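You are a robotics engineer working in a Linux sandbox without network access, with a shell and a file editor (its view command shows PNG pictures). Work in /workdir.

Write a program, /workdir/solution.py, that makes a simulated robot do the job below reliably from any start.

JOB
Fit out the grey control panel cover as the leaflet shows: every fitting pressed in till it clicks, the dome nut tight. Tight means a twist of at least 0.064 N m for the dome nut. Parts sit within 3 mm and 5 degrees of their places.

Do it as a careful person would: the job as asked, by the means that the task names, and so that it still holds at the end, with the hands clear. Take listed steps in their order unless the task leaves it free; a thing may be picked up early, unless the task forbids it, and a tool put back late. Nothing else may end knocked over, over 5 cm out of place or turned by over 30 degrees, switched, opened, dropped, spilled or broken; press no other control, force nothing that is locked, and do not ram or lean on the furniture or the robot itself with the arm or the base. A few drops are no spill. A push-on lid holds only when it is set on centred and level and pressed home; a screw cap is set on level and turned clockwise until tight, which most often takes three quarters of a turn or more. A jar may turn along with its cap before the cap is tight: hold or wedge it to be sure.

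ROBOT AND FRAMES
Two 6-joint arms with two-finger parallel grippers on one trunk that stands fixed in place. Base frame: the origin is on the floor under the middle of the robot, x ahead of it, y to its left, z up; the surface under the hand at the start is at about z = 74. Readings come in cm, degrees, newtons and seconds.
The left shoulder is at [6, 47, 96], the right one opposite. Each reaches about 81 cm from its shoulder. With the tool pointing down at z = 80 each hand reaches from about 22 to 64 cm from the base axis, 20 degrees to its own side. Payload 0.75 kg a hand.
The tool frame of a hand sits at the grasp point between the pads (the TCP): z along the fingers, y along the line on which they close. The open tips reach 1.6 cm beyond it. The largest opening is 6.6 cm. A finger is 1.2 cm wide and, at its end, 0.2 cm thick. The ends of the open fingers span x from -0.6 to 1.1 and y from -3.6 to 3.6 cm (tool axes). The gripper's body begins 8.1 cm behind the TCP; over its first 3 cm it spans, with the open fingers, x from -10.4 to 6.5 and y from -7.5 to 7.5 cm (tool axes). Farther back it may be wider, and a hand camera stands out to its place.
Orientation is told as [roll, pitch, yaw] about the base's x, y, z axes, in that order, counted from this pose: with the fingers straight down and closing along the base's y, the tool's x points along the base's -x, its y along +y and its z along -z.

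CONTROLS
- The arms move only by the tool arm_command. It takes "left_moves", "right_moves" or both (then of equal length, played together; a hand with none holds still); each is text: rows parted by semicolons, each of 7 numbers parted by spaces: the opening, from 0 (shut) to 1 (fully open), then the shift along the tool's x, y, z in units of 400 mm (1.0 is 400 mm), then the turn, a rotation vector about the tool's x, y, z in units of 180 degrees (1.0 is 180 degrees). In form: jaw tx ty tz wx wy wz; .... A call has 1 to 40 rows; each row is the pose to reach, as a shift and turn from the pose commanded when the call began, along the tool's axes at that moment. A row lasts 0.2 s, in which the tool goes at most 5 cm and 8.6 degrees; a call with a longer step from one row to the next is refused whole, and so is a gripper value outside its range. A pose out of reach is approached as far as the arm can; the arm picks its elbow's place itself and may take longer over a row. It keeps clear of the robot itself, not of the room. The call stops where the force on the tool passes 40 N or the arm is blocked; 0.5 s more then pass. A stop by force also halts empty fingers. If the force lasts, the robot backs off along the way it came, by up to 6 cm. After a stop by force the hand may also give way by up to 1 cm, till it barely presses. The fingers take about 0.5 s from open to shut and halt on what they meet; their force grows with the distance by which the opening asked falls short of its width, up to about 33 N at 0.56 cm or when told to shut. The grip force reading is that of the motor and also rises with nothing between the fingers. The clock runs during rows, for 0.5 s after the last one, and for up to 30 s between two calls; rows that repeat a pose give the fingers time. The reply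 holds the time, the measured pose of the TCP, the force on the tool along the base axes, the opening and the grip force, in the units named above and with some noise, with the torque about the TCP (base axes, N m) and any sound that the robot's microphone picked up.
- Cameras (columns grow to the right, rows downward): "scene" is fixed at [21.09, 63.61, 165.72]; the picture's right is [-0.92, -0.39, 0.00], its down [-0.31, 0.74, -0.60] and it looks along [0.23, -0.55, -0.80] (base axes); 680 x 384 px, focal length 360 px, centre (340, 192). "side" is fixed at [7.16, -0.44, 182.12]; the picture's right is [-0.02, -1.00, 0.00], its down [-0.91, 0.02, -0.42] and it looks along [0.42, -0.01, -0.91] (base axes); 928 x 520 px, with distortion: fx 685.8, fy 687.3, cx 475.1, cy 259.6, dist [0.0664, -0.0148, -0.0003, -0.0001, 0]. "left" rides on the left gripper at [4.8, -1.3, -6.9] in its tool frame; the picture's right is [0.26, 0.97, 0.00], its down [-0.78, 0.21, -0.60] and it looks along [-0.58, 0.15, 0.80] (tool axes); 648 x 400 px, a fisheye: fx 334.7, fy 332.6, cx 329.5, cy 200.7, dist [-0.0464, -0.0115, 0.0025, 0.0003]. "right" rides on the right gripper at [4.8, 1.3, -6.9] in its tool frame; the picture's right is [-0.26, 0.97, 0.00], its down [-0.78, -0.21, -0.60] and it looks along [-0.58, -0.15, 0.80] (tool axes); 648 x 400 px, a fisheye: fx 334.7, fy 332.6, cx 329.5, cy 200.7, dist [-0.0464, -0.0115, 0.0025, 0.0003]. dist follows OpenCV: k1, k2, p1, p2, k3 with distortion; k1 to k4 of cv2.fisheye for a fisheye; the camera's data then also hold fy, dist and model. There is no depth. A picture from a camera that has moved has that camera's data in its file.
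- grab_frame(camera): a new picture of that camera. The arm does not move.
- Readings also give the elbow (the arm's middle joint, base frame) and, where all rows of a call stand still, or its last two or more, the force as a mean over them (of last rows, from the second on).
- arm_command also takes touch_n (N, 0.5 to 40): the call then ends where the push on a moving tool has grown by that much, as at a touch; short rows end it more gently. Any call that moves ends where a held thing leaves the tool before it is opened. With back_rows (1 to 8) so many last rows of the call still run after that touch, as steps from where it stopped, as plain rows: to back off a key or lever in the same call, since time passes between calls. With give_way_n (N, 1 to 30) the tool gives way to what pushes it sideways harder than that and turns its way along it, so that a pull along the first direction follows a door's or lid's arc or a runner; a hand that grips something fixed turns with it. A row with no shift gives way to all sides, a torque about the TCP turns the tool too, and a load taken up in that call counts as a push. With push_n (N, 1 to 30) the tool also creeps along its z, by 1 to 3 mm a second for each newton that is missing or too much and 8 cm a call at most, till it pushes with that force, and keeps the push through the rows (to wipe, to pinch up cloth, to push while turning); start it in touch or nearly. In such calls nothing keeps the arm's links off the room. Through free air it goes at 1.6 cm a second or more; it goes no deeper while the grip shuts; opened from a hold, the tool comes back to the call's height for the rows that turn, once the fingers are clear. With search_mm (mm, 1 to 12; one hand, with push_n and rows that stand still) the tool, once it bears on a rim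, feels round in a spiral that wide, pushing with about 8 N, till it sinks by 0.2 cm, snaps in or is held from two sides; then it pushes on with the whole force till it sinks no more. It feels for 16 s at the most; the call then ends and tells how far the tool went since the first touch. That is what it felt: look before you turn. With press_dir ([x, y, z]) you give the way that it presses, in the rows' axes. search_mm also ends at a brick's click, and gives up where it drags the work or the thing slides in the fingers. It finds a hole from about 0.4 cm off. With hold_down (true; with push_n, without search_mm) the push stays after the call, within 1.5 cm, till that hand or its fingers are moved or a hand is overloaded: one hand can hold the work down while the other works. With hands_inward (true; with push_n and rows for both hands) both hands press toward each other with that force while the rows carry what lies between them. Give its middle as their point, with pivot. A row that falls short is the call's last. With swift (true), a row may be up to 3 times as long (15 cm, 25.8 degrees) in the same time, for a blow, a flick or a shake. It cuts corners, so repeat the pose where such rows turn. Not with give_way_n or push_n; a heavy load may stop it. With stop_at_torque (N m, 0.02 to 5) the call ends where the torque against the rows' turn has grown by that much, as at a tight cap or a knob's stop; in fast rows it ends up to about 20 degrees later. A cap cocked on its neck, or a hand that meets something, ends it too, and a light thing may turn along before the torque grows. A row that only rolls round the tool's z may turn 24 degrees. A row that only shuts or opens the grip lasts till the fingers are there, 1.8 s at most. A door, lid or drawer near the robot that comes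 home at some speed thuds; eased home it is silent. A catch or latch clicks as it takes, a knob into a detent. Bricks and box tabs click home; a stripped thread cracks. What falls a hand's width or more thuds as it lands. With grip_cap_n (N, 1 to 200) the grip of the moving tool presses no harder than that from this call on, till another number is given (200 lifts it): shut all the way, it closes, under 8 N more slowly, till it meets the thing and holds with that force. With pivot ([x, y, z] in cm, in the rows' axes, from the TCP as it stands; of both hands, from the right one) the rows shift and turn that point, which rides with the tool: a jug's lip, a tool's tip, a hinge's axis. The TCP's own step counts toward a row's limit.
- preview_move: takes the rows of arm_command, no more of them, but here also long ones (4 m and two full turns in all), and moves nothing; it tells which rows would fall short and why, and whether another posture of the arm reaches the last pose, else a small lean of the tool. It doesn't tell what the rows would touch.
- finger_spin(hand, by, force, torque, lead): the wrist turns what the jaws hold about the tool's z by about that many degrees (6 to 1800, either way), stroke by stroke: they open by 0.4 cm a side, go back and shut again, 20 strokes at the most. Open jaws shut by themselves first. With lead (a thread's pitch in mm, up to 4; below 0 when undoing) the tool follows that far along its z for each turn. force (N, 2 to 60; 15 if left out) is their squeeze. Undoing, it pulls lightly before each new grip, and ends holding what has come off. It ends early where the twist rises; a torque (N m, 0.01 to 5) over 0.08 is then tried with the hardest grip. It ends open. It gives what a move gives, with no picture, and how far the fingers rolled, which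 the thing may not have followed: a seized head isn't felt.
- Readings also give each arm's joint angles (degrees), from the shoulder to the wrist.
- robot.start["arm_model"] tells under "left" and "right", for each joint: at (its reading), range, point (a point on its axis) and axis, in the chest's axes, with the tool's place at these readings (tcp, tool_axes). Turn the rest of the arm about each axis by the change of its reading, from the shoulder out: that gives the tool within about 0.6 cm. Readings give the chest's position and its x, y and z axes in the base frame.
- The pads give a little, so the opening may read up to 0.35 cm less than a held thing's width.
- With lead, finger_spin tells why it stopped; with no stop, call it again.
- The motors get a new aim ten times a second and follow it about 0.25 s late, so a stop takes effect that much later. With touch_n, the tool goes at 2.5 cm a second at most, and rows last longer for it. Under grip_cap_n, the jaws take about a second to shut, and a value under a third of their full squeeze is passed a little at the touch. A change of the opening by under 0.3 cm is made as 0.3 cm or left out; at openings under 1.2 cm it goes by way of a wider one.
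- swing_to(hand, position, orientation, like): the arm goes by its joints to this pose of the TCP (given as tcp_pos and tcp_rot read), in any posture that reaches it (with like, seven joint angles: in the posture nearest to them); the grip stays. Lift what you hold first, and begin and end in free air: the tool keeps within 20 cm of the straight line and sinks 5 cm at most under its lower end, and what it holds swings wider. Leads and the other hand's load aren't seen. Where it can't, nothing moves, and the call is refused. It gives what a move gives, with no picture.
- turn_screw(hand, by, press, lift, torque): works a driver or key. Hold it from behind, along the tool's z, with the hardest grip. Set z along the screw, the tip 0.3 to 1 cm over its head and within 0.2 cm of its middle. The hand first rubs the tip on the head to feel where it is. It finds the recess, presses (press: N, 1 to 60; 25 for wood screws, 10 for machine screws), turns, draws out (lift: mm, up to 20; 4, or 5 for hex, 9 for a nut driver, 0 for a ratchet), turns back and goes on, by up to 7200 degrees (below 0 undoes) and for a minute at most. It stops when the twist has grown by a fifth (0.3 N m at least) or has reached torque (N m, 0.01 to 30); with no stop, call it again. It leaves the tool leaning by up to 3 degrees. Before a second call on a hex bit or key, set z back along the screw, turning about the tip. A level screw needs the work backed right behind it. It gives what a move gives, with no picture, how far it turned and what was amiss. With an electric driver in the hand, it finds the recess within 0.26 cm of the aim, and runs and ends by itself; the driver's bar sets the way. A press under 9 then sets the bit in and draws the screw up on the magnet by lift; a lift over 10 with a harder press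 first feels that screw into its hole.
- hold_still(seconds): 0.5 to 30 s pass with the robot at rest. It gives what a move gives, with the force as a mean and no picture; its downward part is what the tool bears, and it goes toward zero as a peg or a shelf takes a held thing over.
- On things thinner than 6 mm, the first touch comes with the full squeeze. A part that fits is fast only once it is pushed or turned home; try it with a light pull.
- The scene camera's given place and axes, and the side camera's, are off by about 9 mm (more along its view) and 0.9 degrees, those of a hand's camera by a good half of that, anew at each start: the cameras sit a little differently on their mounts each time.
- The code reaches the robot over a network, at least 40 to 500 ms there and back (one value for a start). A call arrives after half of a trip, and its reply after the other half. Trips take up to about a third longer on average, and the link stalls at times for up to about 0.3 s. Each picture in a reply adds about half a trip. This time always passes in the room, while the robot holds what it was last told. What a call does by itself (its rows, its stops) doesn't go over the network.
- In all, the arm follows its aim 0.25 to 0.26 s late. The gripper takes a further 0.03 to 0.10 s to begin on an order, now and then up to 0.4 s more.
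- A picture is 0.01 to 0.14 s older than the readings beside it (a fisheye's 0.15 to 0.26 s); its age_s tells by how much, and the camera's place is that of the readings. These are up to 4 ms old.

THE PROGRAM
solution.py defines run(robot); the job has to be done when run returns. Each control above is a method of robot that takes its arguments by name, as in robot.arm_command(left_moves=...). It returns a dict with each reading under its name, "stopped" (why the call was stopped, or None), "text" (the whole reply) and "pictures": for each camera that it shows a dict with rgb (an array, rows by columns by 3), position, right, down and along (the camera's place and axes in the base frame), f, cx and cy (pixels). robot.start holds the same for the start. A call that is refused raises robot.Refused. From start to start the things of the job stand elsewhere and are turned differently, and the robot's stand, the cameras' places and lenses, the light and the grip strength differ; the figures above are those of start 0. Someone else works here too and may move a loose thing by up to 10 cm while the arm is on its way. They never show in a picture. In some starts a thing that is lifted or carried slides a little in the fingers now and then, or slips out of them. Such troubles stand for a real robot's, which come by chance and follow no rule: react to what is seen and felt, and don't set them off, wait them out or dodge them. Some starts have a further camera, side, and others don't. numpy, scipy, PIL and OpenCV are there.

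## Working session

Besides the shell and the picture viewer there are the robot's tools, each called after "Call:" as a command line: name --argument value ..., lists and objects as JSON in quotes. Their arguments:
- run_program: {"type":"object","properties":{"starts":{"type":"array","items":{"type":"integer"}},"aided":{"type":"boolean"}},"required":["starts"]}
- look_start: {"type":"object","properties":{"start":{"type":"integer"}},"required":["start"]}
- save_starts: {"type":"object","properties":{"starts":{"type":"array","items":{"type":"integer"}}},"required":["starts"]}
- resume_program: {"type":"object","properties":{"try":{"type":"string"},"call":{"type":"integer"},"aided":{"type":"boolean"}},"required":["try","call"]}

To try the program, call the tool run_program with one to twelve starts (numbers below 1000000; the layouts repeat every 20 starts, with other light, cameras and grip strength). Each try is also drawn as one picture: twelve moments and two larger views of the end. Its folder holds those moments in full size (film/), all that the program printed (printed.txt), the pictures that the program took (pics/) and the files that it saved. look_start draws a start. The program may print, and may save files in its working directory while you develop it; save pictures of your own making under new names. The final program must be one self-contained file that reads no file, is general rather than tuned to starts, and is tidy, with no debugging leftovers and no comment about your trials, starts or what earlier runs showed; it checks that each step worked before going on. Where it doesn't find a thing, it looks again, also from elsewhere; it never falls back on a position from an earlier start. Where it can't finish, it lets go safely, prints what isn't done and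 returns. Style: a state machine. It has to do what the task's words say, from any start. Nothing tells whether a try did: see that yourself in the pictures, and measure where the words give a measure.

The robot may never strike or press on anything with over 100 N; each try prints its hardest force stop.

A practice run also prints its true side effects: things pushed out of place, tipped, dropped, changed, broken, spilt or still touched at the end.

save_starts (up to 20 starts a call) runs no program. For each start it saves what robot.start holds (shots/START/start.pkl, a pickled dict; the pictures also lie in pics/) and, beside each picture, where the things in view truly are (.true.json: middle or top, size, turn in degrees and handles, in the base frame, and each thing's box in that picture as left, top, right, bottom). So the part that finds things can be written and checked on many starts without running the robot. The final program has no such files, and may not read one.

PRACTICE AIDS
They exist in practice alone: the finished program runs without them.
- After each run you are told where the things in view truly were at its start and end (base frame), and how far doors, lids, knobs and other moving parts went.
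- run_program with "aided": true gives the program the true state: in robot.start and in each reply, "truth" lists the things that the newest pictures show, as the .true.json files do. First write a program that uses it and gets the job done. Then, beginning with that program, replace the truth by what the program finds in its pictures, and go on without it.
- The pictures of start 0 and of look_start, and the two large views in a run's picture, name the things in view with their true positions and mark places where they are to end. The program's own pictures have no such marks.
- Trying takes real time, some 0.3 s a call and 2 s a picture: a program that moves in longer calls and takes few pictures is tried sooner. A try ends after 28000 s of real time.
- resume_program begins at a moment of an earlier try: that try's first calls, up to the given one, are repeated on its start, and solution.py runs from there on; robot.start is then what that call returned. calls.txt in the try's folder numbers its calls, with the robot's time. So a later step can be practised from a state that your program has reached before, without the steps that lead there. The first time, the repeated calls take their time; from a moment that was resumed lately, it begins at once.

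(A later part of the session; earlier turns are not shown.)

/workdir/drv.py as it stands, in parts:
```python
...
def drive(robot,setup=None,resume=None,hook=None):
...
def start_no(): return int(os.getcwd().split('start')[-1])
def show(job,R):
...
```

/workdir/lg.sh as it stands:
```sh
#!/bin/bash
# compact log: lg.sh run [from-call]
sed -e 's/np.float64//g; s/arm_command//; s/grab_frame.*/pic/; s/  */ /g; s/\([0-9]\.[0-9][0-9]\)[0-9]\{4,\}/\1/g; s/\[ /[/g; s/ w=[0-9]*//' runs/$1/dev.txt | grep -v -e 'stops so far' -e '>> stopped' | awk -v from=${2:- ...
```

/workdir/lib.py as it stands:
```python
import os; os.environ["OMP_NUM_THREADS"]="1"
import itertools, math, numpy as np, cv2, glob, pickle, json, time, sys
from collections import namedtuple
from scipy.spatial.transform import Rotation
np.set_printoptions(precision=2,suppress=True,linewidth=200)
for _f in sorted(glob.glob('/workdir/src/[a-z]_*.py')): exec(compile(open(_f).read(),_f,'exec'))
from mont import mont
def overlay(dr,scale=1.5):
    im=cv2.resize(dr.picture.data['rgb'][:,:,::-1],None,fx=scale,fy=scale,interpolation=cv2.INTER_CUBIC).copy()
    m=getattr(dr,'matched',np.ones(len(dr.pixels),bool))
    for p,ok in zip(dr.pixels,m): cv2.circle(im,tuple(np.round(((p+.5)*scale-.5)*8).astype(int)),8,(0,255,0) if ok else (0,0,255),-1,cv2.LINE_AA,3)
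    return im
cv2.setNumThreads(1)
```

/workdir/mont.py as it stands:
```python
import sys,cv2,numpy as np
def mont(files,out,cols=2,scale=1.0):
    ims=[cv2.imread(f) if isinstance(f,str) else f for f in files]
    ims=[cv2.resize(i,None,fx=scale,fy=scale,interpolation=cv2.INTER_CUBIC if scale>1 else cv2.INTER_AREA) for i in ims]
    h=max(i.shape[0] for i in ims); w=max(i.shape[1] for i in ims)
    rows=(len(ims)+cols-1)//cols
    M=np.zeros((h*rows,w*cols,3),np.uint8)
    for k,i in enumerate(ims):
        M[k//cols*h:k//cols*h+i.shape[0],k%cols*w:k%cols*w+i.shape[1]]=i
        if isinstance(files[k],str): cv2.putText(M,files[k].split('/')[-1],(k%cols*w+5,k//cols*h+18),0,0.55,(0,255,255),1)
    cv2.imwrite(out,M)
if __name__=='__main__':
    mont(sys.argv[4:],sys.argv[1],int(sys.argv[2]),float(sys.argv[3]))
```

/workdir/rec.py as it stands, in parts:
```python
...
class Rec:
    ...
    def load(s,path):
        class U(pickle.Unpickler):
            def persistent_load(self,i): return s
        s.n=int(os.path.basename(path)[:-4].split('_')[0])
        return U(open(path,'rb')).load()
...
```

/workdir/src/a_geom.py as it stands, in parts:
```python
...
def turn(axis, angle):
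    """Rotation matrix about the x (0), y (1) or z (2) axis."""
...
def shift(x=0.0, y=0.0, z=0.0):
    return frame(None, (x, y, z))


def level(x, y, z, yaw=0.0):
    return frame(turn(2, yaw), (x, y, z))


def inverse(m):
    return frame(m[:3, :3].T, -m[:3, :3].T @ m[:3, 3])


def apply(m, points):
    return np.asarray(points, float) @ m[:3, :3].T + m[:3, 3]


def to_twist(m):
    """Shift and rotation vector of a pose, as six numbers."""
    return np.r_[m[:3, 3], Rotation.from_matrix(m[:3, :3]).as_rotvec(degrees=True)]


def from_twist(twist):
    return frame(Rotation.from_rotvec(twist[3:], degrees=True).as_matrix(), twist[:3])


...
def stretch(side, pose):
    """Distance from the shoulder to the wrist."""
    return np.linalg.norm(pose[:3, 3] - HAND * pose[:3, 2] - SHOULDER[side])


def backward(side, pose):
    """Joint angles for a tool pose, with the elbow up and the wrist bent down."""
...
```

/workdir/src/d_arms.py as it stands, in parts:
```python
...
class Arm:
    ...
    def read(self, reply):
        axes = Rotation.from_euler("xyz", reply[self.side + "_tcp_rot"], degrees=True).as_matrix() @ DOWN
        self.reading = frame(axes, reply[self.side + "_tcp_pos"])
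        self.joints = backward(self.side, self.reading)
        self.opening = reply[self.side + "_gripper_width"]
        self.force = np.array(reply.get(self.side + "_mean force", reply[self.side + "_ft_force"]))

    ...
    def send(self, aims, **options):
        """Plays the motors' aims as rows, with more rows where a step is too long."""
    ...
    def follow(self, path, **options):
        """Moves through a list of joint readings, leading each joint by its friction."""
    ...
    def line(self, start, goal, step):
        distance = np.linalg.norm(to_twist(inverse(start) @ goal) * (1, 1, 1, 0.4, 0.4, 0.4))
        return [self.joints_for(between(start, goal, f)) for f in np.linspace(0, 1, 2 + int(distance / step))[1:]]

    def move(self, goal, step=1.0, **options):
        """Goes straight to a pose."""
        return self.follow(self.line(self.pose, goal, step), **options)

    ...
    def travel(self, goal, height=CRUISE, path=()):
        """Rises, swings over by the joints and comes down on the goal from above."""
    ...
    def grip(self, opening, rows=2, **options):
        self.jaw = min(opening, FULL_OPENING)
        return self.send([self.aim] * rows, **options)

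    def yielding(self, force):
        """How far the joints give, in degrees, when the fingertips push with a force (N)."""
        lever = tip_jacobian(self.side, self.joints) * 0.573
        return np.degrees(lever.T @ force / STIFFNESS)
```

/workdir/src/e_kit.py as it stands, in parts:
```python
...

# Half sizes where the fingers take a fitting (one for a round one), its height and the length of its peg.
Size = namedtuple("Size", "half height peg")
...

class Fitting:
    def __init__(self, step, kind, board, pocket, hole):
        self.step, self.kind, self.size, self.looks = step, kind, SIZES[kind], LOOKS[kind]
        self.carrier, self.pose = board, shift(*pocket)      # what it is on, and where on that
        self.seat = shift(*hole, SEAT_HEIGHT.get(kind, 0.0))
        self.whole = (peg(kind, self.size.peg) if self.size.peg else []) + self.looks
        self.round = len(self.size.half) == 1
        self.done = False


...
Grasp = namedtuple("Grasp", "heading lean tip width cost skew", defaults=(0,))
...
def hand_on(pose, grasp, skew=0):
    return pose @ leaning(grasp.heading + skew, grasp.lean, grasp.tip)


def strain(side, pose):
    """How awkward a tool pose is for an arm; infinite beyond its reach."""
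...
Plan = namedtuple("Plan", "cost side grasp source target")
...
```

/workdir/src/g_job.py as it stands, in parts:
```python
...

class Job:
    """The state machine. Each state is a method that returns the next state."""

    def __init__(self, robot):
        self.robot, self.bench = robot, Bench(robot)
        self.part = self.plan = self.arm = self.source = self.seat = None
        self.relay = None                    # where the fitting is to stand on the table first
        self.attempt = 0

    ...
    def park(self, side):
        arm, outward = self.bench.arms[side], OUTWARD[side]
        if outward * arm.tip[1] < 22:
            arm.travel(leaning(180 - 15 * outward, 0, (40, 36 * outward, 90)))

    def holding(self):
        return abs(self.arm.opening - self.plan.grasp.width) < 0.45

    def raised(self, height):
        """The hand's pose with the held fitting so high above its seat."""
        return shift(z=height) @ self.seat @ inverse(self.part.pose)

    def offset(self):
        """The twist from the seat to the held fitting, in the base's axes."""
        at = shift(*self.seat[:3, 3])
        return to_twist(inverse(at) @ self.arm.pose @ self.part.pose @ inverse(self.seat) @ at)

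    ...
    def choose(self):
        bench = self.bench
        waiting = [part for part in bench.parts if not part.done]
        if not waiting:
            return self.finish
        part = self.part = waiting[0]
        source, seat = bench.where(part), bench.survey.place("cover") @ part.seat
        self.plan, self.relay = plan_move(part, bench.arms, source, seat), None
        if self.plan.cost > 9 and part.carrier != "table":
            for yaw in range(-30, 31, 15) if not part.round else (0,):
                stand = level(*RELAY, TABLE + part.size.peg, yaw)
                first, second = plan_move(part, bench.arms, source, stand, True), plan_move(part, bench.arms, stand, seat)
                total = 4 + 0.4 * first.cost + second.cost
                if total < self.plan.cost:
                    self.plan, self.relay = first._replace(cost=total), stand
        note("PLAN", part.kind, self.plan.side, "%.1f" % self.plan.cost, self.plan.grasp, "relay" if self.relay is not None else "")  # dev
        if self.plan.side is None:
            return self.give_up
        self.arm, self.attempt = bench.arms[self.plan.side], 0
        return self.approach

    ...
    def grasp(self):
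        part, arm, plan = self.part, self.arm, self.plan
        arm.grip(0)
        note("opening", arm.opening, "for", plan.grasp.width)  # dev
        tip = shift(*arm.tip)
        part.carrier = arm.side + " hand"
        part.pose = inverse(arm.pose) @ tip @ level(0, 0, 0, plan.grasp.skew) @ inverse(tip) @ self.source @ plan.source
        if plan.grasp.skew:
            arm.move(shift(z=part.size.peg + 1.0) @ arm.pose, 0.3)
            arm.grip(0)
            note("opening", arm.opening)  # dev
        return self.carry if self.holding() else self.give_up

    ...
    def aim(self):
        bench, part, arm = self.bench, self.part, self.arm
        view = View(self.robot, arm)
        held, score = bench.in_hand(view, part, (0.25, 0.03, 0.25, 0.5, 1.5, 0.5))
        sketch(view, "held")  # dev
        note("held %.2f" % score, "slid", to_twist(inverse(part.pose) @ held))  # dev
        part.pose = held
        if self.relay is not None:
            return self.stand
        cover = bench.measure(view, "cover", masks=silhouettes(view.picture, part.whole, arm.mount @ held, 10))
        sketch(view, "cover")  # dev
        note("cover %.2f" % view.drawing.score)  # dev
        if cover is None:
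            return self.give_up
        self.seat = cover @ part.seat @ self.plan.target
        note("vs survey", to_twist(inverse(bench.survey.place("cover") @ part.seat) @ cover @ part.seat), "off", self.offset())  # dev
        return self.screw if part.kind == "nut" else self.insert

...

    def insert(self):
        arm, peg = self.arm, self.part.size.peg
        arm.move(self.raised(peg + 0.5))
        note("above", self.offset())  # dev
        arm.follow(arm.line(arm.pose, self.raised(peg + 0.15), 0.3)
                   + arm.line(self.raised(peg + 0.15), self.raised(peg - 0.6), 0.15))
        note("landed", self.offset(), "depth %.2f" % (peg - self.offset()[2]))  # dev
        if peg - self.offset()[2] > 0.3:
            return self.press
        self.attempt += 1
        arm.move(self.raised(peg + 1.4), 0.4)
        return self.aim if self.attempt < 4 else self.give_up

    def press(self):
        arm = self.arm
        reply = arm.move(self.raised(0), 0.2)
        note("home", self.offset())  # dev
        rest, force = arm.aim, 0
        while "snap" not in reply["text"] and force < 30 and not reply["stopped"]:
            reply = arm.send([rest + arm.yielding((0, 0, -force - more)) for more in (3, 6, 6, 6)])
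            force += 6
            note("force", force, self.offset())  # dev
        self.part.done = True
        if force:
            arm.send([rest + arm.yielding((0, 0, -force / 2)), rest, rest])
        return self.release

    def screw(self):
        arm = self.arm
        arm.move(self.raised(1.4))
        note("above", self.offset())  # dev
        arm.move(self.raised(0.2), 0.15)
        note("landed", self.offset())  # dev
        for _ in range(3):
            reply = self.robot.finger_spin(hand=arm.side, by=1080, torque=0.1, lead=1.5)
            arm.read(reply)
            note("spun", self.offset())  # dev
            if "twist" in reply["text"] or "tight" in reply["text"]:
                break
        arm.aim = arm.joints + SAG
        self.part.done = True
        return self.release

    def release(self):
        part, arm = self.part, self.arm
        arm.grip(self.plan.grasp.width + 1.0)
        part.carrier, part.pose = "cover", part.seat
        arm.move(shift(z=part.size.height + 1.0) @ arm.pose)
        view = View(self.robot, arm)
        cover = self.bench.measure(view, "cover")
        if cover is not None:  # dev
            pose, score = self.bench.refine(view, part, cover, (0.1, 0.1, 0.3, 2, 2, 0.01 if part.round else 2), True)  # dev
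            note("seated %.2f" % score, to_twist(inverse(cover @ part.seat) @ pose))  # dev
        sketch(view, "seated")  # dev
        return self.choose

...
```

```bash
cd /workdir && export OMP_NUM_THREADS=1 && python3 - <<'E'
p='/workdir/src/e_kit.py'; s=open(p).read()
a=s.index("# Half sizes"); b=s.index("class Fitting")
s=s[:a]+'''# Half sizes where the fingers take a fitting (one for a round one), its height, the length of its peg,
# and how far from its middle two fingertips can press on it.
Size = namedtuple("Size", "half height peg rim")
SIZES = {
    "rivet": Size((0.8,), 1.0, 1.3, 0.1), "grommet": Size((1.35,), 1.0, 0.9, 0.95),
    "collar": Size((2.2,), 0.9, 0.8, 1.55), "red lamp": Size((0.95,), 1.6, 1.2, 0.35),
    "yellow lamp": Size((0.95,), 1.6, 1.2, 0.35), "green lamp": Size((0.95,), 1.6, 1.2, 0.35),
    "stop button": Size((1.6,), 1.8, 1.3, 0.5), "key": Size((1.2, 1.6), 1.3, 1.35, 0.3),
    "gland": Size((1.3, 1.3), 1.9, 1.2, 0.55), "grille": Size((2.0, 2.8), 1.0, 1.0, 0.9),
    "bezel": Size((2.8, 4.5), 1.0, 1.0, 2.2), "window": Size((2.1, 3.75), 0.7, 1.35, 0.9),
    "nut": Size((1.37, 1.19), 1.8, 0.0, 0.0),
}
STANDS_ON = {"nut": "gland", "stop button": "collar", "window": "bezel"}
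SEAT_HEIGHT = {"nut": 0.95, "stop button": 0.9, "window": 1.0}


'''+s[b:]
s+='''

def plan_push(part, sides, seat):
    """The easiest arm and grasp to press on a fitting with both fingertips."""
    best = Plan(math.inf, None, None, np.eye(4), np.eye(4))
    for side, heading, lean in itertools.product(sides, range(0, 360, 10), range(-35, 36, 5)):
        width = 2 * part.size.rim / (max(abs(math.sin(math.radians(heading))), 0.1) if part.kind == "bezel" else 1)
        low_corner = turn(2, heading)[:, 0] * 0.5 * math.copysign(min(abs(lean) / 10, 1), lean)
        grasp = Grasp(heading, lean, low_corner + (0, 0, part.size.height + 0.5 * abs(math.sin(math.radians(lean)))),
                      max(width - 0.2, 0.0), 0.0)
        hand = hand_on(seat, grasp)
        cost = strain(side, hand) + (max(stretch(side, hand) - 53, 0) / 2) ** 2 + abs(backward(side, hand)[5]) / 60
        if width < 6.0 and cost < best.cost:
            best = best._replace(cost=cost, side=side, grasp=grasp)
    return best
'''
open(p,'w').write(s)

p='/workdir/src/g_job.py'; s=open(p).read()
s=s.replace('''        return abs(self.arm.opening - self.plan.grasp.width) < 0.45
''','''        return -0.75 < self.arm.opening - self.plan.grasp.width < 0.45
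''')
s=s.replace('''        arm.grip(0)
        note("opening", arm.opening, "for", plan.grasp.width)  # dev
        tip = shift(*arm.tip)
        part.carrier = arm.side + " hand"
        part.pose = inverse(arm.pose) @ tip @ level(0, 0, 0, plan.grasp.skew) @ inverse(tip) @ self.source @ plan.source
''','''        arm.grip(0, grip_cap_n=6 if part.kind == "grommet" else 200)
        note("opening", arm.opening, "for", plan.grasp.width)  # dev
        # The pads square the fitting up between them; along them it stays where it was.
        meant = hand_on(self.source @ plan.source, plan.grasp, plan.grasp.skew) @ shift(*FINGERTIP)
        slip = to_twist(inverse(arm.pose @ shift(*FINGERTIP)) @ meant)
        note("slip", slip)  # dev
        part.carrier = arm.side + " hand"
        part.pose = (shift(*FINGERTIP) @ from_twist(slip * (1, 0, 1, 0, 1, 0)) @ shift(*-FINGERTIP)
                     @ inverse(hand_on(np.eye(4), plan.grasp)))
        self.misses = []
''')
s=s.replace('''        part.pose = held
        if self.relay''','''        if self.relay''').replace("arm.mount @ held, 10","arm.mount @ part.pose, 10")
a=s.index("    def insert(self):"); b=s.index("    def screw(self):")
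s=s[:a]+'''    def insert(self):
        arm, peg = self.arm, self.part.size.peg
        aside = shift(*likeliest_hole(self.misses))
        arm.follow(arm.line(arm.pose, shift(z=max(peg + 0.9 - self.offset()[2], 0.01)) @ arm.pose, 0.4)
                   + arm.line(shift(z=max(peg + 0.9 - self.offset()[2], 0.01)) @ arm.pose, aside @ self.raised(peg + 0.45), 0.2))
        above = self.offset()
        reply = arm.follow(arm.line(arm.pose, aside @ self.raised(peg + 0.2), 0.2)
                           + arm.line(aside @ self.raised(peg + 0.2), aside @ self.raised(peg - 0.45), 0.15))
        depth = peg - self.offset()[2]
        note("peck", aside[:2, 3], "above", above[:3], "landed", self.offset(), "depth %.2f" % depth, "Fz %.0f" % arm.force[2])  # dev
        if "snap" in reply["text"]:
            self.part.done = True
            return self.release
        if depth > 0.35 or (depth > 0.15 and arm.force[2] < 6.5):
            return self.press
        self.misses.append((self.offset()[:2] + aside[:2, 3]) / 2)
        if len(self.misses) % 4:
            return self.insert
        arm.move(self.raised(peg + 1.4), 0.4)
        return self.aim if len(self.misses) < 12 else self.give_up

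    def bear_down(self, most):
        """Pushes straight down, harder and harder, until a snap is heard."""
        arm, rest, force, snapped = self.arm, self.arm.aim, 0, False
        while not snapped and force < most:
            harder = force + (6 if force else 12)
            reply = arm.send([rest + arm.yielding((0, 0, -f)) for f in np.r_[np.linspace(force, harder, 4)[1:], harder]])
            force, snapped = harder, "snap" in reply["text"]
            note("force", force, arm.tip, arm.force, "SNAP" if snapped else "")  # dev
            if reply["stopped"]:
                return snapped
        arm.send([rest + arm.yielding((0, 0, -force / 2)), rest, rest])
        return snapped

    def press(self):
        part, arm = self.part, self.arm
        sunk = self.offset()
        reply = arm.move(shift(*sunk[:2] / 2) @ self.raised(0), 0.2)
        note("home", self.offset())  # dev
        part.done = "snap" in reply["text"]
        if not part.done and part.kind not in ("grommet", "bezel", "window"):
            part.done = self.bear_down(24)
        return self.release

    def push(self):
        bench, part = self.bench, self.part
        plan = plan_push(part, bench.arms, self.seat)
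        note("PUSH", plan.side, "%.1f" % plan.cost, plan.grasp)  # dev
        arm = self.arm = bench.arms[plan.side]
        self.park("left" if arm.side == "right" else "right")
        arm.jaw, goal = plan.grasp.width, hand_on(self.seat, plan.grasp)
        arm.travel(shift(z=1.2) @ goal, height=self.seat[2, 3] + part.size.height + 2.0)
        arm.move(shift(z=0.6) @ goal)
        note("above", arm.tip - apply(goal, FINGERTIP))  # dev
        reply = arm.move(goal, 0.2)
        note("on", arm.tip - apply(goal, FINGERTIP), arm.force)  # dev
        snapped = "snap" in reply["text"] or self.bear_down(30)
        part.done = True
        arm.move(shift(z=2.0) @ arm.pose)
        return self.choose

'''+s[b:]
s=s.replace('''        sketch(view, "seated")  # dev
        return self.choose''','''        sketch(view, "seated")  # dev
        return self.choose if part.done else self.push''')
s=s.replace('''class Job:''','''def likeliest_hole(misses):
    """Where to try next, as an offset from the place where the hole was seen."""
    grid = np.mgrid[-0.4:0.401:0.025, -0.4:0.401:0.025]
    belief = (1 + (grid ** 2).sum(0) / 0.12 ** 2) ** -2
    for miss in misses:
        belief *= 1 - 0.85 * np.exp(-((grid - miss[:, None, None]) ** 2).sum(0) / 0.11 ** 2)
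    chance = cv2.GaussianBlur(belief, (0, 0), 2.5)
    return grid.reshape(2, -1)[:, chance.argmax()]


class Job:''')
open(p,'w').write(s)
E
cat > solution.py <<'E'
import sys; sys.path.insert(0,'/workdir')
from drv import *
LIST={0:[13,16,5,7],1:[14,18,15,17],7:[14,18,0,1],10:[14,18,9,10],15:[14,15,17,11],9:[13,16,15,17,3]}
def run(robot):
    s=start_no()
    def setup(job,R):
        job.bench.parts=[job.bench.parts[i] for i in LIST[s]]+[p for i,p in enumerate(job.bench.parts) if i not in LIST[s]]
        for p in job.bench.parts[len(LIST[s]):]: p.done=True
    def hook(job,R,state):
        if state.__name__=='carry' and (s,job.part.kind) in ((0,'nut'),(0,'grommet'),(10,'green lamp'),(15,'key')): show(job,R)
    drive(robot,setup,hook=hook)
E
python3 - <<'E'
import sys; sys.path.insert(0,'/workdir')
from lib import *
m=[]
for i in range(12): a=likeliest_hole(m); m.append(a); print(a,end=' ')
C=level(53.3,5,79.3,0)
for k in KIT:
    p=Fitting(*k)
    if p.kind in('bezel','window','grommet','collar'): t=time.time(); pl=plan_push(p,('left','right'),C@p.seat); print(p.kind,pl[:3],stretch(pl.side,hand_on(C@p.seat,pl.grasp)),time.time()-t)
E
```

```text
[0. 0.] [0. 0.] [-0.08  0.05] [ 0.08 -0.08] [0.08 0.1 ] [-0.1 -0.1] [0.18 0.  ] [-0.08  0.15] [ 0.03 -0.18] [-0.2  0. ] [0.08 0.2 ] [ 0.18 -0.15] grommet (np.float64(0.27096198898038226), 'left', Grasp(heading=150, lean=-10, tip=array([ 0.43, -0.25,  1.09]), width=1.7, cost=0.0, skew=0)) 52.55932086851891 0.14711689949035645
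grommet (np.float64(1.5867188776961905), 'right', Grasp(heading=220, lean=-25, tip=array([0.38, 0.32, 1.21]), width=1.7, cost=0.0, skew=0)) 52.784258809917844 0.14229512214660645
bezel (np.float64(6.197610205309875), 'left', Grasp(heading=130, lean=-35, tip=array([ 0.32, -0.38,  1.29]), width=5.5437920730620265, cost=0.0, skew=0)) 55.98462371508204 0.14642906188964844
collar (np.float64(1.2723827652251865), 'right', Grasp(heading=230, lean=-20, tip=array([0.32, 0.38, 1.07]), width=2.9, cost=0.0, skew=0)) 53.7884495280774 0.15138959884643555
window (np.float64(5.1389906937611745), 'left', Grasp(heading=140, lean=-35, tip=array([ 0.38, -0.32,  0.99]), width=1.6, cost=0.0, skew=0)) 55.74692723302144 0.14661884307861328
```

Call:
run_program --starts '[0,1,7,10,15,9]' --aided true

```text
start 0: the program ran to its end; ended at 46 s after 21 calls; force stops 0; side effects: none; picture: runs/009_start0/film.png
truly, at the start (base frame, cm): stop collar middle [51.7, -39.4, 76.2], turned -89.0 degrees; display bezel middle [58.4, 46.4, 76.2], turned -90.0 degrees; vent grille middle [58.4, 35.9, 76.2], turned -90.0 degrees; vent grille middle [59.4, -27.0, 76.2], turned -89.0 degrees; lamp lens middle [52.3, -25.6, 76.4], turned -89.0 degrees; lamp lens middle [51.3, 34.5, 76.4], turned -90.0 degrees; lamp lens middle [51.4, 40.0, 76.4], turned -90.0 degrees; push key middle [46.0, 35.5, 76.2], turned -90.0 degrees; push key middle [47.1, -26.8, 76.2], turned -89.0 degrees; rubber grommet middle [51.4, 47.0, 76.2], turned -90.0 degrees; rubber grommet middle [52.5, -31.6, 76.2], turned -89.0 degrees; cable gland middle [45.7, 42.0, 76.5], turned -90.0 degrees; push rivet middle [41.0, 35.0, 76.0], turned -90.0 degrees; push rivet middle [40.9, 40.0, 76.0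], turned -90.0 degrees; push rivet middle [42.0, -26.4, 76.0], turned -89.0 degrees; push rivet middle [42.2, -31.4, 76.0], turned -89.0 degrees
truly, at the end (base frame, cm): stop collar middle [51.7, -39.4, 76.2], turned -89.0 degrees; display bezel middle [58.4, 46.4, 76.2], turned -90.0 degrees; vent grille middle [58.3, 35.9, 76.2], turned -90.0 degrees; vent grille middle [59.4, -27.0, 76.2], turned -89.0 degrees; lamp lens middle [52.3, -25.6, 76.4], turned -89.0 degrees; lamp lens middle [51.3, 34.5, 76.4], turned -90.0 degrees; lamp lens middle [51.3, 40.0, 76.4], turned -90.0 degrees; push key middle [46.0, 35.5, 76.2], turned -90.0 degrees; push key middle [47.1, -26.8, 76.2], turned -89.0 degrees; rubber grommet middle [51.4, 47.0, 76.2], turned -90.0 degrees; rubber grommet middle [52.5, -31.6, 76.2], turned -89.0 degrees; cable gland middle [48.1, 13.9, 79.6], turned -90.0 degrees; push rivet middle [41.0, 35.1, 76.0], turned -90.0 degrees; push rivet middle [40.8, 40.1, 76.0], turned -90.0 degrees; push rivet middle [42.0, -26.4, 76.0], turned -89.0 degrees; push rivet middle [42.2, -31.4, 76.0], turned -89.0 degrees
Not done: nut, grommet, grommet

start 1: the program ran to its end; ended at 234 s after 109 calls; force stops 0; side effects: none; picture: runs/009_start1/film.png
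truly, at the start (base frame, cm): stop collar middle [47.5, -37.2, 76.2], turned -98.0 degrees; display bezel middle [50.0, 46.8, 76.2], turned -79.0 degrees; vent grille middle [52.0, 36.5, 76.2], turned -79.0 degrees; vent grille middle [57.2, -26.3, 76.2], turned -98.0 degrees; lamp lens middle [50.5, -23.8, 76.4], turned -98.0 degrees; lamp lens middle [45.5, 33.6, 76.4], turned -79.0 degrees; lamp lens middle [44.4, 39.0, 76.4], turned -79.0 degrees; push key middle [40.1, 33.6, 76.2], turned -79.0 degrees; push key middle [45.1, -24.0, 76.2], turned -98.0 degrees; rubber grommet middle [43.0, 45.9, 76.2], turned -79.0 degrees; rubber grommet middle [49.6, -29.7, 76.2], turned -98.0 degrees; cable gland middle [38.4, 39.9, 76.5], turned -79.0 degrees; push rivet middle [35.3, 32.1, 76.0], turned -79.0 degrees; push rivet middle [34.1, 36.9, 76.0], turned -79.0 degrees; push rivet middle [40.2, -22.8, 76.0], turned -98.0 degrees; push rivet middle [39.5, -27.7, 76.0], turned -98.0 degrees
truly, at the end (base frame, cm): stop collar middle [48.2, -3.9, 79.2], turned -72.0 degrees; display bezel middle [58.8, 5.1, 79.2], turned -90.0 degrees; vent grille middle [52.0, 36.5, 76.2], turned -79.0 degrees; vent grille middle [57.2, -26.3, 76.2], turned -98.0 degrees; lamp lens middle [50.5, -23.7, 76.4], turned -98.0 degrees; lamp lens middle [45.5, 33.6, 76.4], turned -79.0 degrees; lamp lens middle [44.4, 39.0, 76.4], turned -79.0 degrees; push key middle [40.1, 33.6, 76.2], turned -79.0 degrees; push key middle [45.1, -24.0, 76.2], turned -98.0 degrees; rubber grommet middle [43.0, 45.9, 76.3], turned -79.0 degrees; rubber grommet middle [49.6, -29.7, 76.2], turned -98.0 degrees; cable gland middle [38.4, 39.9, 76.5], turned -79.0 degrees; push rivet middle [35.3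, 32.1, 76.0], turned -79.0 degrees; push rivet middle [34.1, 36.9, 76.0], turned -79.0 degrees; push rivet middle [40.2, -22.7, 76.0], turned -98.0 degrees; push rivet middle [39.5, -27.7, 76.0], turned -98.0 degrees

start 7: the program ran to its end; ended at 80 s after 41 calls; force stops 0; side effects: none; picture: runs/009_start7/film.png
truly, at the start (base frame, cm): stop collar middle [59.8, -36.8, 76.2], turned -93.0 degrees; display bezel middle [59.3, 42.1, 76.2], turned -92.0 degrees; vent grille middle [59.0, 31.6, 76.2], turned -92.0 degrees; vent grille middle [68.5, -25.1, 76.2], turned -93.0 degrees; lamp lens middle [61.6, -23.2, 76.4], turned -93.0 degrees; lamp lens middle [51.9, 30.3, 76.4], turned -92.0 degrees; lamp lens middle [52.1, 35.8, 76.4], turned -92.0 degrees; push key middle [46.7, 31.4, 76.2], turned -92.0 degrees; push key middle [56.2, -23.9, 76.2], turned -93.0 degrees; rubber grommet middle [52.3, 42.8, 76.2], turned -92.0 degrees; rubber grommet middle [61.2, -29.2, 76.2], turned -93.0 degrees; cable gland middle [46.5, 38.0, 76.5], turned -92.0 degrees; push rivet middle [41.7, 31.1, 76.0], turned -92.0 degrees; push rivet middle [41.6, 36.1, 76.0], turned -92.0 degrees; push rivet middle [51.2, -23.1, 76.0], turned -93.0 degrees; push rivet middle [51.0, -28.1, 76.0], turned -93.0 degrees
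truly, at the end (base frame, cm): stop collar middle [58.8, -36.7, 76.2], turned -95.0 degrees; display bezel middle [58.7, 5.0, 79.2], turned -90.0 degrees; vent grille middle [59.0, 31.6, 76.2], turned -92.0 degrees; vent grille middle [67.8, -25.3, 76.2], turned -95.0 degrees; lamp lens middle [61.0, -23.2, 76.4], turned -95.0 degrees; lamp lens middle [51.9, 30.3, 76.4], turned -92.0 degrees; lamp lens middle [52.1, 35.8, 76.4], turned -92.0 degrees; push key middle [46.7, 31.4, 76.2], turned -92.0 degrees; push key middle [55.7, -23.7, 76.2], turned -95.0 degrees; rubber grommet middle [52.3, 42.8, 76.2], turned -92.0 degrees; rubber grommet middle [60.5, -29.1, 76.2], turned -95.0 degrees; cable gland middle [46.5, 37.9, 76.5], turned -92.0 degrees; push rivet middle [41.7, 31.1, 76.0], turned -92.0 degrees; push rivet middle [41.6, 36.1, 76.0], turned -92.0 degrees; push rivet middle [50.7, -22.8, 76.0], turned -95.0 degrees; push rivet middle [50.3, -27.7, 76.0], turned -95.0 degrees
Not done: window, rivet, rivet

start 10: the program ran to its end; ended at 312 s after 120 calls; force stops 0; side effects: none; picture: runs/009_start10/film.png
truly, at the start (base frame, cm): stop collar middle [62.7, -39.1, 76.2], turned -91.0 degrees; display bezel middle [51.1, 50.6, 76.2], turned -65.0 degrees; vent grille middle [55.7, 41.1, 76.2], turned -65.0 degrees; vent grille middle [70.9, -27.0, 76.2], turned -91.0 degrees; lamp lens middle [63.9, -25.5, 76.4], turned -91.0 degrees; lamp lens middle [50.0, 36.7, 76.4], turned -65.0 degrees; lamp lens middle [47.6, 41.7, 76.4], turned -65.0 degrees; push key middle [44.8, 35.4, 76.2], turned -65.0 degrees; push key middle [58.6, -26.4, 76.2], turned -91.0 degrees; rubber grommet middle [44.6, 48.0, 76.2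], turned -65.0 degrees; rubber grommet middle [63.8, -31.5, 76.2], turned -91.0 degrees; cable gland middle [41.6, 41.1, 76.5], turned -65.0 degrees; push rivet middle [40.5, 32.8, 76.0], turned -65.0 degrees; push rivet middle [38.1, 37.2, 76.0], turned -65.0 degrees; push rivet middle [53.6, -25.9, 76.0], turned -91.0 degrees; push rivet middle [53.5, -30.9, 76.0], turned -91.0 degrees
truly, at the end (base frame, cm): stop collar middle [63.2, -35.7, 76.2], turned -112.0 degrees; display bezel middle [58.8, 4.9, 79.2], turned -90.0 degrees; vent grille middle [55.6, 41.1, 76.2], turned -65.0 degrees; vent grille middle [75.1, -27.4, 76.2], turned -112.0 degrees; lamp lens middle [69.3, -23.3, 76.4], turned -113.0 degrees; lamp lens middle [52.8, 4.9, 79.4], turned -89.0 degrees; lamp lens middle [52.8, 0.4, 79.4], turned -120.0 degrees; push key middle [44.7, 35.3, 76.2], turned -65.0 degrees; push key middle [63.9, -22.3, 76.2], turned -112.0 degrees; rubber grommet middle [44.6, 48.0, 76.2], turned -65.0 degrees; rubber grommet middle [67.0, -28.9, 76.2], turned -113.0 degrees; cable gland middle [41.6, 41.0, 76.5], turned -65.0 degrees; push rivet middle [40.4, 32.7, 76.1], turned -65.0 degrees; push rivet middle [38.1, 37.1, 76.1], turned -65.0 degrees; push rivet middle [59.6, -19.9, 76.0], turned -112.0 degrees; push rivet middle [57.7, -24.6, 76.0], turned -112.0 degrees

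start 15: the program ran to its end; ended at 222 s after 108 calls; force stops 0; side effects: cv key0 is still touched; picture: runs/009_start15/film.png
truly, at the start (base frame, cm): stop collar middle [44.9, -39.0, 76.2], turned -91.0 degrees; display bezel middle [69.6, 43.6, 76.2], turned -88.0 degrees; vent grille middle [70.0, 33.2, 76.2], turned -88.0 degrees; vent grille middle [53.1, -26.9, 76.2], turned -91.0 degrees; lamp lens middle [46.1, -25.3, 76.4], turned -91.0 degrees; lamp lens middle [63.0, 31.4, 76.4], turned -88.0 degrees; lamp lens middle [62.8, 36.9, 76.4], turned -88.0 degrees; push key middle [57.7, 32.2, 76.2], turned -88.0 degrees; push key middle [40.8, -26.2, 76.2], turned -91.0 degrees; rubber grommet middle [62.6, 43.9, 76.2], turned -88.0 degrees; rubber grommet middle [46.0, -31.3, 76.2], turned -91.0 degrees; cable gland middle [57.0, 38.7, 76.5], turned -88.0 degrees; push rivet middle [52.7, 31.5, 76.0], turned -88.0 degrees; push rivet middle [52.3, 36.5, 76.0], turned -88.0 degrees; push rivet middle [35.8, -25.7, 76.0], turned -91.0 degrees; push rivet middle [35.7, -30.7, 76.0], turned -91.0 degrees
truly, at the end (base frame, cm): stop collar middle [48.2, -4.0, 79.2], turned -70.0 degrees; display bezel middle [58.8, 5.0, 79.2], turned -90.0 degrees; vent grille middle [69.9, 33.1, 76.2], turned -88.0 degrees; vent grille middle [53.1, -26.9, 76.2], turned -91.0 degrees; lamp lens middle [46.1, -25.3, 76.4], turned -91.0 degrees; lamp lens middle [63.0, 31.4, 76.4], turned -88.0 degrees; lamp lens middle [62.8, 36.9, 76.4], turned -88.0 degrees; push key middle [47.2, 7.6, 81.5], turned -90.0 degrees; push key middle [40.8, -26.2, 76.2], turned -91.0 degrees; rubber grommet middle [62.5, 43.9, 76.2], turned -88.0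 degrees; rubber grommet middle [46.1, -31.3, 76.2], turned -91.0 degrees; cable gland middle [57.0, 38.7, 76.5], turned -88.0 degrees; push rivet middle [52.7, 31.5, 76.0], turned -88.0 degrees; push rivet middle [52.3, 36.5, 76.0], turned -88.0 degrees; push rivet middle [35.8, -25.7, 76.0], turned -91.0 degrees; push rivet middle [35.8, -30.7, 76.0], turned -91.0 degrees
Not done: key

start 9: the program ran to its end; ended at 278 s after 97 calls; force stops 0; side effects: none; picture: runs/009_start9/film.png
truly, at the start (base frame, cm): stop collar middle [56.6, -40.3, 76.2], turned -84.0 degrees; display bezel middle [51.3, 49.9, 76.2], turned -61.0 degrees; vent grille middle [56.3, 40.7, 76.2], turned -61.0 degrees; vent grille middle [63.4, -27.4, 76.2], turned -84.0 degrees; lamp lens middle [56.2, -26.6, 76.4], turned -84.0 degrees; lamp lens middle [50.9, 36.0, 76.4], turned -61.0 degrees; lamp lens middle [48.3, 40.9, 76.4], turned -61.0 degrees; push key middle [45.8, 34.4, 76.2], turned -61.0 degrees; push key middle [51.1, -28.1, 76.2], turned -84.0 degrees; rubber grommet middle [44.9, 47.0, 76.2], turned -61.0 degrees; rubber grommet middle [56.8, -32.5, 76.2], turned -84.0 degrees; cable gland middle [42.3, 39.9, 76.5], turned -61.0 degrees; push rivet middle [41.6, 31.5, 76.0], turned -61.0 degrees; push rivet middle [39.1, 35.8, 76.0], turned -61.0 degrees; push rivet middle [46.0, -28.1, 76.0], turned -84.0 degrees; push rivet middle [46.5, -33.1, 76.0], turned -84.0 degrees
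truly, at the end (base frame, cm): stop collar middle [48.0, -4.1, 79.2], turned -49.0 degrees; display bezel middle [51.3, 49.9, 76.2], turned -61.0 degrees; vent grille middle [56.3, 40.7, 76.2], turned -61.0 degrees; vent grille middle [63.3, -27.4, 76.2], turned -84.0 degrees; lamp lens middle [56.2, -26.6, 76.4], turned -84.0 degrees; lamp lens middle [50.9, 36.0, 76.4], turned -61.0 degrees; lamp lens middle [48.3, 40.9, 76.4], turned -61.0 degrees; push key middle [45.8, 34.4, 76.2], turned -61.0 degrees; push key middle [51.0, -28.1, 76.2], turned -84.0 degrees; rubber grommet middle [44.9, 47.0, 76.2], turned -61.0 degrees; rubber grommet middle [56.8, -32.6, 76.2], turned -84.0 degrees; cable gland middle [48.0, 13.9, 79.5], turned -91.0 degrees; push rivet middle [41.6, 31.5, 76.0], turned -61.0 degrees; push rivet middle [39.1, 35.8, 76.0], turned -61.0 degrees; push rivet middle [46.0, -28.1, 76.0], turned -84.0 degrees; push rivet middle [45.4, -9.9, 79.1], turned -59.0 degrees
```

```bash
cd /workdir && cat > lb.sh <<'E'
#!/bin/bash
# brief log: notes only, each with the number of the last call
./lg.sh "$@" | grep -v -e '^ ==' -e '^ board 0.[6-9]' -e '^ slip' -e '^ down' -e '^ home' -e 'heard: snap' -e '^ calib' -e '^ cover 0.[7-9]' | sed 's/Grasp(heading=//; s/, tip=.*width=/ w/; s/, cost.*skew=/ sk/' | awk '/^#/{n=$1; if ($0 ~ /STOP|finger_spin/) print; next} {print n $0}'
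E
chmod +x lb.sh; ./lb.sh 009_start0 5; echo; ./lb.sh 009_start1 5; echo;  ./lb.sh 009_start9 5 60
```

```text
#6 part 0.84 off [-0.03 -0.01 -0.03 -0.11 0.1 -0.49] miss [0.16 -0.17 0.24 -0.41 -0.09 0.29]
#8 opening 2.48 for 2.6
#10 held 0.54 slid [-0.16 -0.01 0.05 -0.01 -0.24 0.07]
#10 vs survey [-0.01 -0.03 -0.01 -0.18 -0.08 -0.08] off [0.36 0.28 2.19 0.69 0.32 0.17]
#12 peck [0. 0.] above [0.14 0.08 1.59] landed [-0.06 0.08 0.51 0.02 0.27 -0.29] depth 0.69 Fz 3
#14 force 12 [47.71 14.68 79.34] [-0.6 0. 20.3] SNAP
#18 seated 0.86 [-0.03 0. 0.07 0.1 -0.21 -0.02]
#18 PLAN nut left 0.1 180, lean=0 w2.38 sk0) 
#21 part 0.00 off [-0.05 -0. -0.05 -0.11 0.18 -0.09] miss [0.18 -0.25 -0.04 -0.7 -0.5 0.12]

#7 part 0.72 off [0.01 0.01 0.01 -0.14 -0.22 0.12] miss [-0.13 -0.38 -0.33 -0.3 1.11 0.13]
#11 opening 1.05 for 1.29
#13 held 0.67 slid [0.13 -0.01 0.09 0.11 0.5 0.11]
#13 vs survey [-0.01 0. 0.01 -0.06 0.03 0.01] off [-0.02 0.43 1.23 1.51 0.52 -0.15]
#15 peck [0. 0.] above [0.01 -0.06 1.24] landed [0.29 -0.01 0.96 0.1 -0.94 -0.08] depth 0.04 Fz 6
#17 peck [-0.03 0. ] above [-0.13 0.18 1.03] landed [-0.05 0.1 0.36 0.07 0.06 -0.08] depth 0.64 Fz 2
#21 PUSH left 5.0 130, lean=-35 w5.54 sk0)
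#23 above [0.19 -0.08 0.93]
#24 on [0.19 -0.01 0.23] [1.2 -0.6 6.9]
#25 force 12 [58.34 4.97 80.64] [7.9 -6.1 17.6] 
#26 force 18 [58.22 5.07 80.54] [3.2 -1.2 22.2] SNAP
#28 PLAN window right 18.8 270, lean=-5 w4.2 sk0) relay
#31 part 0.96 off [-0.01 0. -0.01 -0.04 -0.06 -0.14] miss [-0.18 0.18 -0.09 0.18 0.81 0.34]
#34 opening 4.08 for 4.2
#36 held 0.68 slid [-0.01 -0.12 0.07 -1.1 -0.09 -0.15]
#38 stood [-0.02 -0.12 0. -0.18 0.18 0.04]
#40 PLAN window left 14.4 270, lean=30 w4.2 sk0) 
#43 part 0.40 off [-0.39 -0.04 -0. 0. -0. -2. ] miss [0.05 0.18 -0.13 0.41 -0.09 1.57]
#46 opening 4.08 for 4.2
#48 held 0.68 slid [0.06 -0.05 0.17 0.51 0.13 0.65]
#48 vs survey [0.07 -0.09 0. -0.12 0.12 -0.14] off [0.04 0.38 2.16 0.15 0.22 0.69]
#50 peck [0. 0.] above [-0.22 -0.17 1.87] landed [0.04 -0.15 1.31 -0.49 -0.22 -0.15] depth 0.04 Fz 7
#52 peck [0. 0.03] above [-0.02 0.14 1.48] landed [-0.1 0.09 0.12 0.29 0.14 -0.34] depth 1.23 Fz 1
#56 seated 0.78 [0.02 -0.01 0.06 0.11 -1.24 0.29]
#56 PUSH left 4.5 140, lean=-35 w1.6 sk0)
#58 above [0.07 -0.17 0.93]
#59 on [0.09 -0.2 0.49] [3.9 -4.1 8. ]
#60 force 12 [58.39 4.62 81.54] [5.1 -4.8 18. ] SNAP
#62 PLAN collar right 1.0 0, lean=-15 w4.4 sk0) 
#65 part 0.78 off [-0.01 -0.04 0.02 -0.18 0.09 -0.17] miss [-0.1 0.24 -0.03 0.41 -0.01 0.22]
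#68 opening 3.98 for 4.4
#70 held 0.75 slid [-0.06 -0.02 0.03 -0.07 0.22 0. ]
#70 vs survey [0.07 0.02 -0.05 0.33 -0.34 0.04] off [-0.12 -0.21 2.03 -0.71 0.04 -0.08]
#72 peck [0. 0.] above [-0.18 -0.16 0.87] landed [0.06 0.09 0.79 0.18 -0.1 -0.02] depth 0.01 Fz 11
#74 peck [-0.03 -0.03] above [0.14 -0.14 0.99] landed [0.01 0.03 0.7 0.25 -0.18 0.19] depth 0.10 Fz 9
#76 peck [-0.03 -0.08] above [-0.05 -0.04 1.05] landed [-0.02 -0.06 0.27 0.05 -0.09 0.16] depth 0.53 Fz 4
#78 force 12 [47.76 -3.78 79.39] [-7.2 -6.5 15.7] 
#79 force 18 [47.78 -3.78 79.38] [10.3 10.9 24.7] 
#80 force 24 [47.77 -3.8 79.37] [2.8 2.8 26.4] 
#84 seated 0.74 [0. -0. 0.01 0.02 -0.01 -0. ]
#84 PUSH right 1.2 10, lean=-20 w2.9 sk0)
#86 above [-0.01 -0.01 0.54]
#87 on [-0.07 -0.03 0.05] [-6.7 -6.4 5.7]
#88 force 12 [47.97 -3.52 80.16] [4. 4.7 17.6] 
#89 force 18 [47.97 -3.56 80.16] [11.8 12.2 23.4] 
#90 force 24 [47.76 -3.74 80.14] [-1.3 -1.8 27.5] 
#91 force 30 [47.77 -3.74 80.13] [8.4 10. 36.1] 
#93 PLAN stop button right 1.3 0, lean=-10 w3.2 sk0) 
#95 part 0.59 off [0. 0.01 -0.03 -0.1 0.08 -0.04] miss [-0.05 0.08 -0.02 0.81 -0.44 -0.22]
#98 opening 3.03 for 3.2
#100 held 0.54 slid [-0.15 0.02 -0.11 -0.01 -0.66 -0.01]
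#100 vs survey [0.02 0.01 -0.01 0.22 -0.09 0.06] off [-0.17 0.08 2.2 -0.74 0.16 0.34]
#102 peck [0. 0.] above [0.03 -0.23 1.45] landed [0.33 0.03 1.41 0.24 -0.38 -0.32] depth -0.11 Fz 12
#104 peck [-0.03 0. ] above [0.13 -0.2 1.46] landed [-0.03 0.09 0.77 -0.04 0.23 0.23] depth 0.53 Fz 4
#108 seated 0.51 [0.02 0.01 -0.02 -0.14 -0.03 0. ]

#6 part 0.85 off [0. 0.04 -0.08 0.02 0.04 -0.16] miss [0.18 -0.3 0.16 -0.14 0.19 0.29]
#9 opening 2.49 for 2.6
#11 held 0.48 slid [-0.07 -0.01 0.08 0.01 0.14 0.03]
#11 vs survey [-0. 0.02 -0.02 0.02 -0.13 0.01] off [0.11 0.12 2.26 0.44 0.12 -0.21]
#13 peck [0. 0.] above [0.07 -0.03 1.63] landed [0.08 -0.05 1.16 -0.15 -0.08 -0.07] depth 0.04 Fz 10
#15 peck [-0.03 0.03] above [-0.12 0.09 1.29] landed [-0.04 0.03 0.66 -0.15 -0.19 -0.06] depth 0.54 Fz 4
#17 force 12 [47.46 13.7 79.46] [-0.1 0.8 19.4] 
#18 force 18 [47.45 13.72 79.34] [-5.1 4.6 20.3] SNAP
#22 seated 0.87 [-0.02 -0.01 0.08 0.22 -0.29 0.16]
#22 PLAN nut left 0.1 120, lean=0 w2.38 sk0) 
#24 part 0.64 off [-0.02 0.01 -0.08 0.12 -0.13 0.13] miss [-0.2 -0.14 -0.04 -0.74 0.24 0.28]
#28 opening 2.49 for 2.38
#30 held 0.80 slid [0.02 -0.03 0.08 -0.42 -0.23 0.01]
#30 vs survey [-0.01 -0.1 -0.02 -0.14 0.01 -0.06] off [-0.02 -0.04 0.96 0.83 0.15 0.18]
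#31 above [-0. 0.16 1.19 0.28 -0.16 -0.4 ]
#32 landed [-0.05 0.19 0.52 0.04 -0.3 0.13]
#33 t=94.0 finger_spin {'hand': 'left', 'by': 1080, 'torque': 0.1, 'lead': 1.5} l rows 1 p[47.83, 13.7, 81.9] F[1.3, 0.5, 0.3] w2.56 g13 STOP the arm has no room for the strokes
#33 >> fingers rolled: 164.0
#33 >> strokes: 6
#33 spun [-0.02 0.09 0.08 0.28 0.86 -153.97]
#34 t=142.2 finger_spin {'hand': 'left', 'by': 1080, 'torque': 0.1, 'lead': 1.5} l rows 1 p[47.9, 13.72, 82.26] F[1.3, -0.9, -0.4] w2.45 g13 STOP the arm has no room for the strokes
#34 >> fingers rolled: 125.0
#34 >> strokes: 4
#34 spun [0.04 0.12 0.45 -0.92 1.03 -148.2 ]
#35 t=170.7 finger_spin {'hand': 'left', 'by': 1080, 'torque': 0.1, 'lead': 1.5} l rows 1 p[47.98, 13.73, 82.11] F[1.3, -1.0, 0.2] w2.43 g16 STOP it has come off its thread and is still held
#35 >> heard: pop
#35 >> fingers rolled: 160.0
#35 >> strokes: 3
#35 spun [0.15 0.24 0.3 -0.56 1.15 -127.29]
#38 seated 0.31 [-0.05 -0. 0.28 -0.13 -0.47 -0.14]
#38 PLAN collar right 0.9 0, lean=-10 w4.4 sk0) 
#42 part 0.79 off [-0.01 -0.01 -0.02 0.08 0.02 0.11] miss [-0.13 0.25 -0.07 0.14 0.56 -0.29]
#45 opening 4.28 for 4.4
#47 held 0.72 slid [0.02 -0.01 0.11 0. -0.43 -0.01]
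#47 vs survey [0.04 0.06 -0.04 0.22 -0.24 0.14] off [0.05 -0.47 1.77 -0.86 0.08 -0.11]
#49 peck [0. 0.] above [-0.03 -0.16 1.03] landed [-0.01 0.02 0.34 -0.28 0.05 0.05] depth 0.46 Fz 4
#51 force 12 [47.56 -4.08 79.42] [1.1 1. 17. ] 
#52 force 18 [47.55 -4.13 79.39] [2.6 3.2 23. ] 
#53 force 24 [47.53 -4.14 79.37] [3.5 4.7 27.2] 
#57 seated 0.68 [0. 0. 0.01 0.23 -0.02 -0. ]
#57 PUSH right 1.2 10, lean=-20 w2.9 sk0)
#59 above [0. 0.03 0.69]
#60 on [0.03 -0.03 0.08] [-6.9 -6.1 6.7]
```

```bash
cd /workdir && export OMP_NUM_THREADS=1 && ls v | head -80; ls runs/00[2-5]*/pics | head -70; ./lg.sh 009_start9 31 38 | cut -c1-250; python3 - <<'E'
from lib import *
h=pickle.load(open('runs/009_start9/hist.pkl','rb'))
for n,c,kw,rep in h[30:36]: print(n,rep['left_joint angles'],[l for l in rep['text'].split('\n') if 'allow' in l])
E
```

```text
a.png
all_leaf.png
all_scene.png
all_side.png
leaf.png
m1.png
m2.png
m3.png
o.png
show4.png
runs/002_start1/pics:
000_left.json
000_left.png
000_right.json
000_right.png
000_scene.json
000_scene.png
000_side.json
000_side.png

runs/003_start0/pics:
000_left.json
000_left.png
000_right.json
000_right.png
000_scene.json
000_scene.png
000_side.json
000_side.png
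002_left.json
002_left.png
005_right.json
005_right.png
006_side.json
006_side.png
007_scene.json
007_scene.png
009_left.json
009_left.png
011_left.json
011_left.png
014_left.json
014_left.png
016_left.json
016_left.png
019_right.json
019_right.png
021_right.json
021_right.png
024_right.json
024_right.png
030_left.json
030_left.png
032_left.json
032_left.png
035_left.json
035_left.png
037_left.json
037_left.png
039_left.json
039_left.png
043_left.json
043_left.png
046_left.json
046_left.png
048_left.json
048_left.png
050_left.json
050_left.png
053_left.json
053_left.png

runs/004_start0/pics:
000_left.json
000_left.png
000_right.json
000_right.png
000_scene.json
000_scene.png
000_side.json
#31 t=53.7 l rows 2 p[48.26, 13.35, 83.01] F[9.8, -8.5, -4.4] w2.49 g33
 above [-0. 0.16 1.19 0.28 -0.16 -0.4 ]
#32 t=55.9 l rows 8 p[48.21, 13.39, 82.34] F[-9.8, 6.7, 7.9] w2.45 g33
 landed [-0.05 0.19 0.52 0.04 -0.3 0.13]
#33 t=94.0 finger_spin {'hand': 'left', 'by': 1080, 'torque': 0.1, 'lead': 1.5} l rows 1 p[47.83, 13.7, 81.9] F[1.3, 0.5, 0.3] w2.56 g13 STOP the arm has no room for the strokes
 >> fingers rolled: 164.0
 >> strokes: 6
 spun [-0.02 0.09 0.08 0.28 0.86 -153.97]
#34 t=142.2 finger_spin {'hand': 'left', 'by': 1080, 'torque': 0.1, 'lead': 1.5} l rows 1 p[47.9, 13.72, 82.26] F[1.3, -0.9, -0.4] w2.45 g13 STOP the arm has no room for the strokes
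 >> fingers rolled: 125.0
 >> strokes: 4
 spun [0.04 0.12 0.45 -0.92 1.03 -148.2 ]
#35 t=170.7 finger_spin {'hand': 'left', 'by': 1080, 'torque': 0.1, 'lead': 1.5} l rows 1 p[47.98, 13.73, 82.11] F[1.3, -1.0, 0.2] w2.43 g16 STOP it has come off its thread and is still held
 >> heard: pop
 >> fingers rolled: 160.0
 >> strokes: 3
 spun [0.15 0.24 0.3 -0.56 1.15 -127.29]
 == release
#36 t=171.8 l rows 2 p[47.98, 13.73, 82.11] F[2.02, -1.18, -0.14] w3.44 g0
 >> heard: snap
#37 t=173.2 l rows 4 p[47.99, 13.73, 84.72] F[1.9, -1.1, -6.2] w3.44 g0
#38 t=173.2 pic
 seated 0.31 [-0.05 -0. 0.28 -0.13 -0.47 -0.14]
 == choose
 PLAN collar right 0.9 Grasp(heading=0, lean=-10, tip=(0, 0, 0.28), width=4.4, cost=0.0, skew=0) 
 == approach
31 [39.0, 44.9, 0.0, 64.7, -1.4, 69.4, -22.1] ["left joints allow a turn about the tool's z of: [150.0, -190.0]"]
32 [39.0, 45.1, 0.0, 65.6, -1.4, 68.0, -21.6] ["left joints allow a turn about the tool's z of: [150.0, -190.0]"]
33 [39.2, 45.2, 0.0, 66.4, -1.8, 68.1, -175.3] []
34 [38.9, 45.4, 0.0, 65.3, -1.2, 69.6, -170.1] []
35 [38.8, 45.7, 0.0, 65.1, -1.1, 69.6, -149.2] []
36 [38.8, 45.7, 0.0, 65.1, -1.1, 69.6, -149.5] ["left joints allow a turn about the tool's z of: [20.0, -320.0]"]
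```

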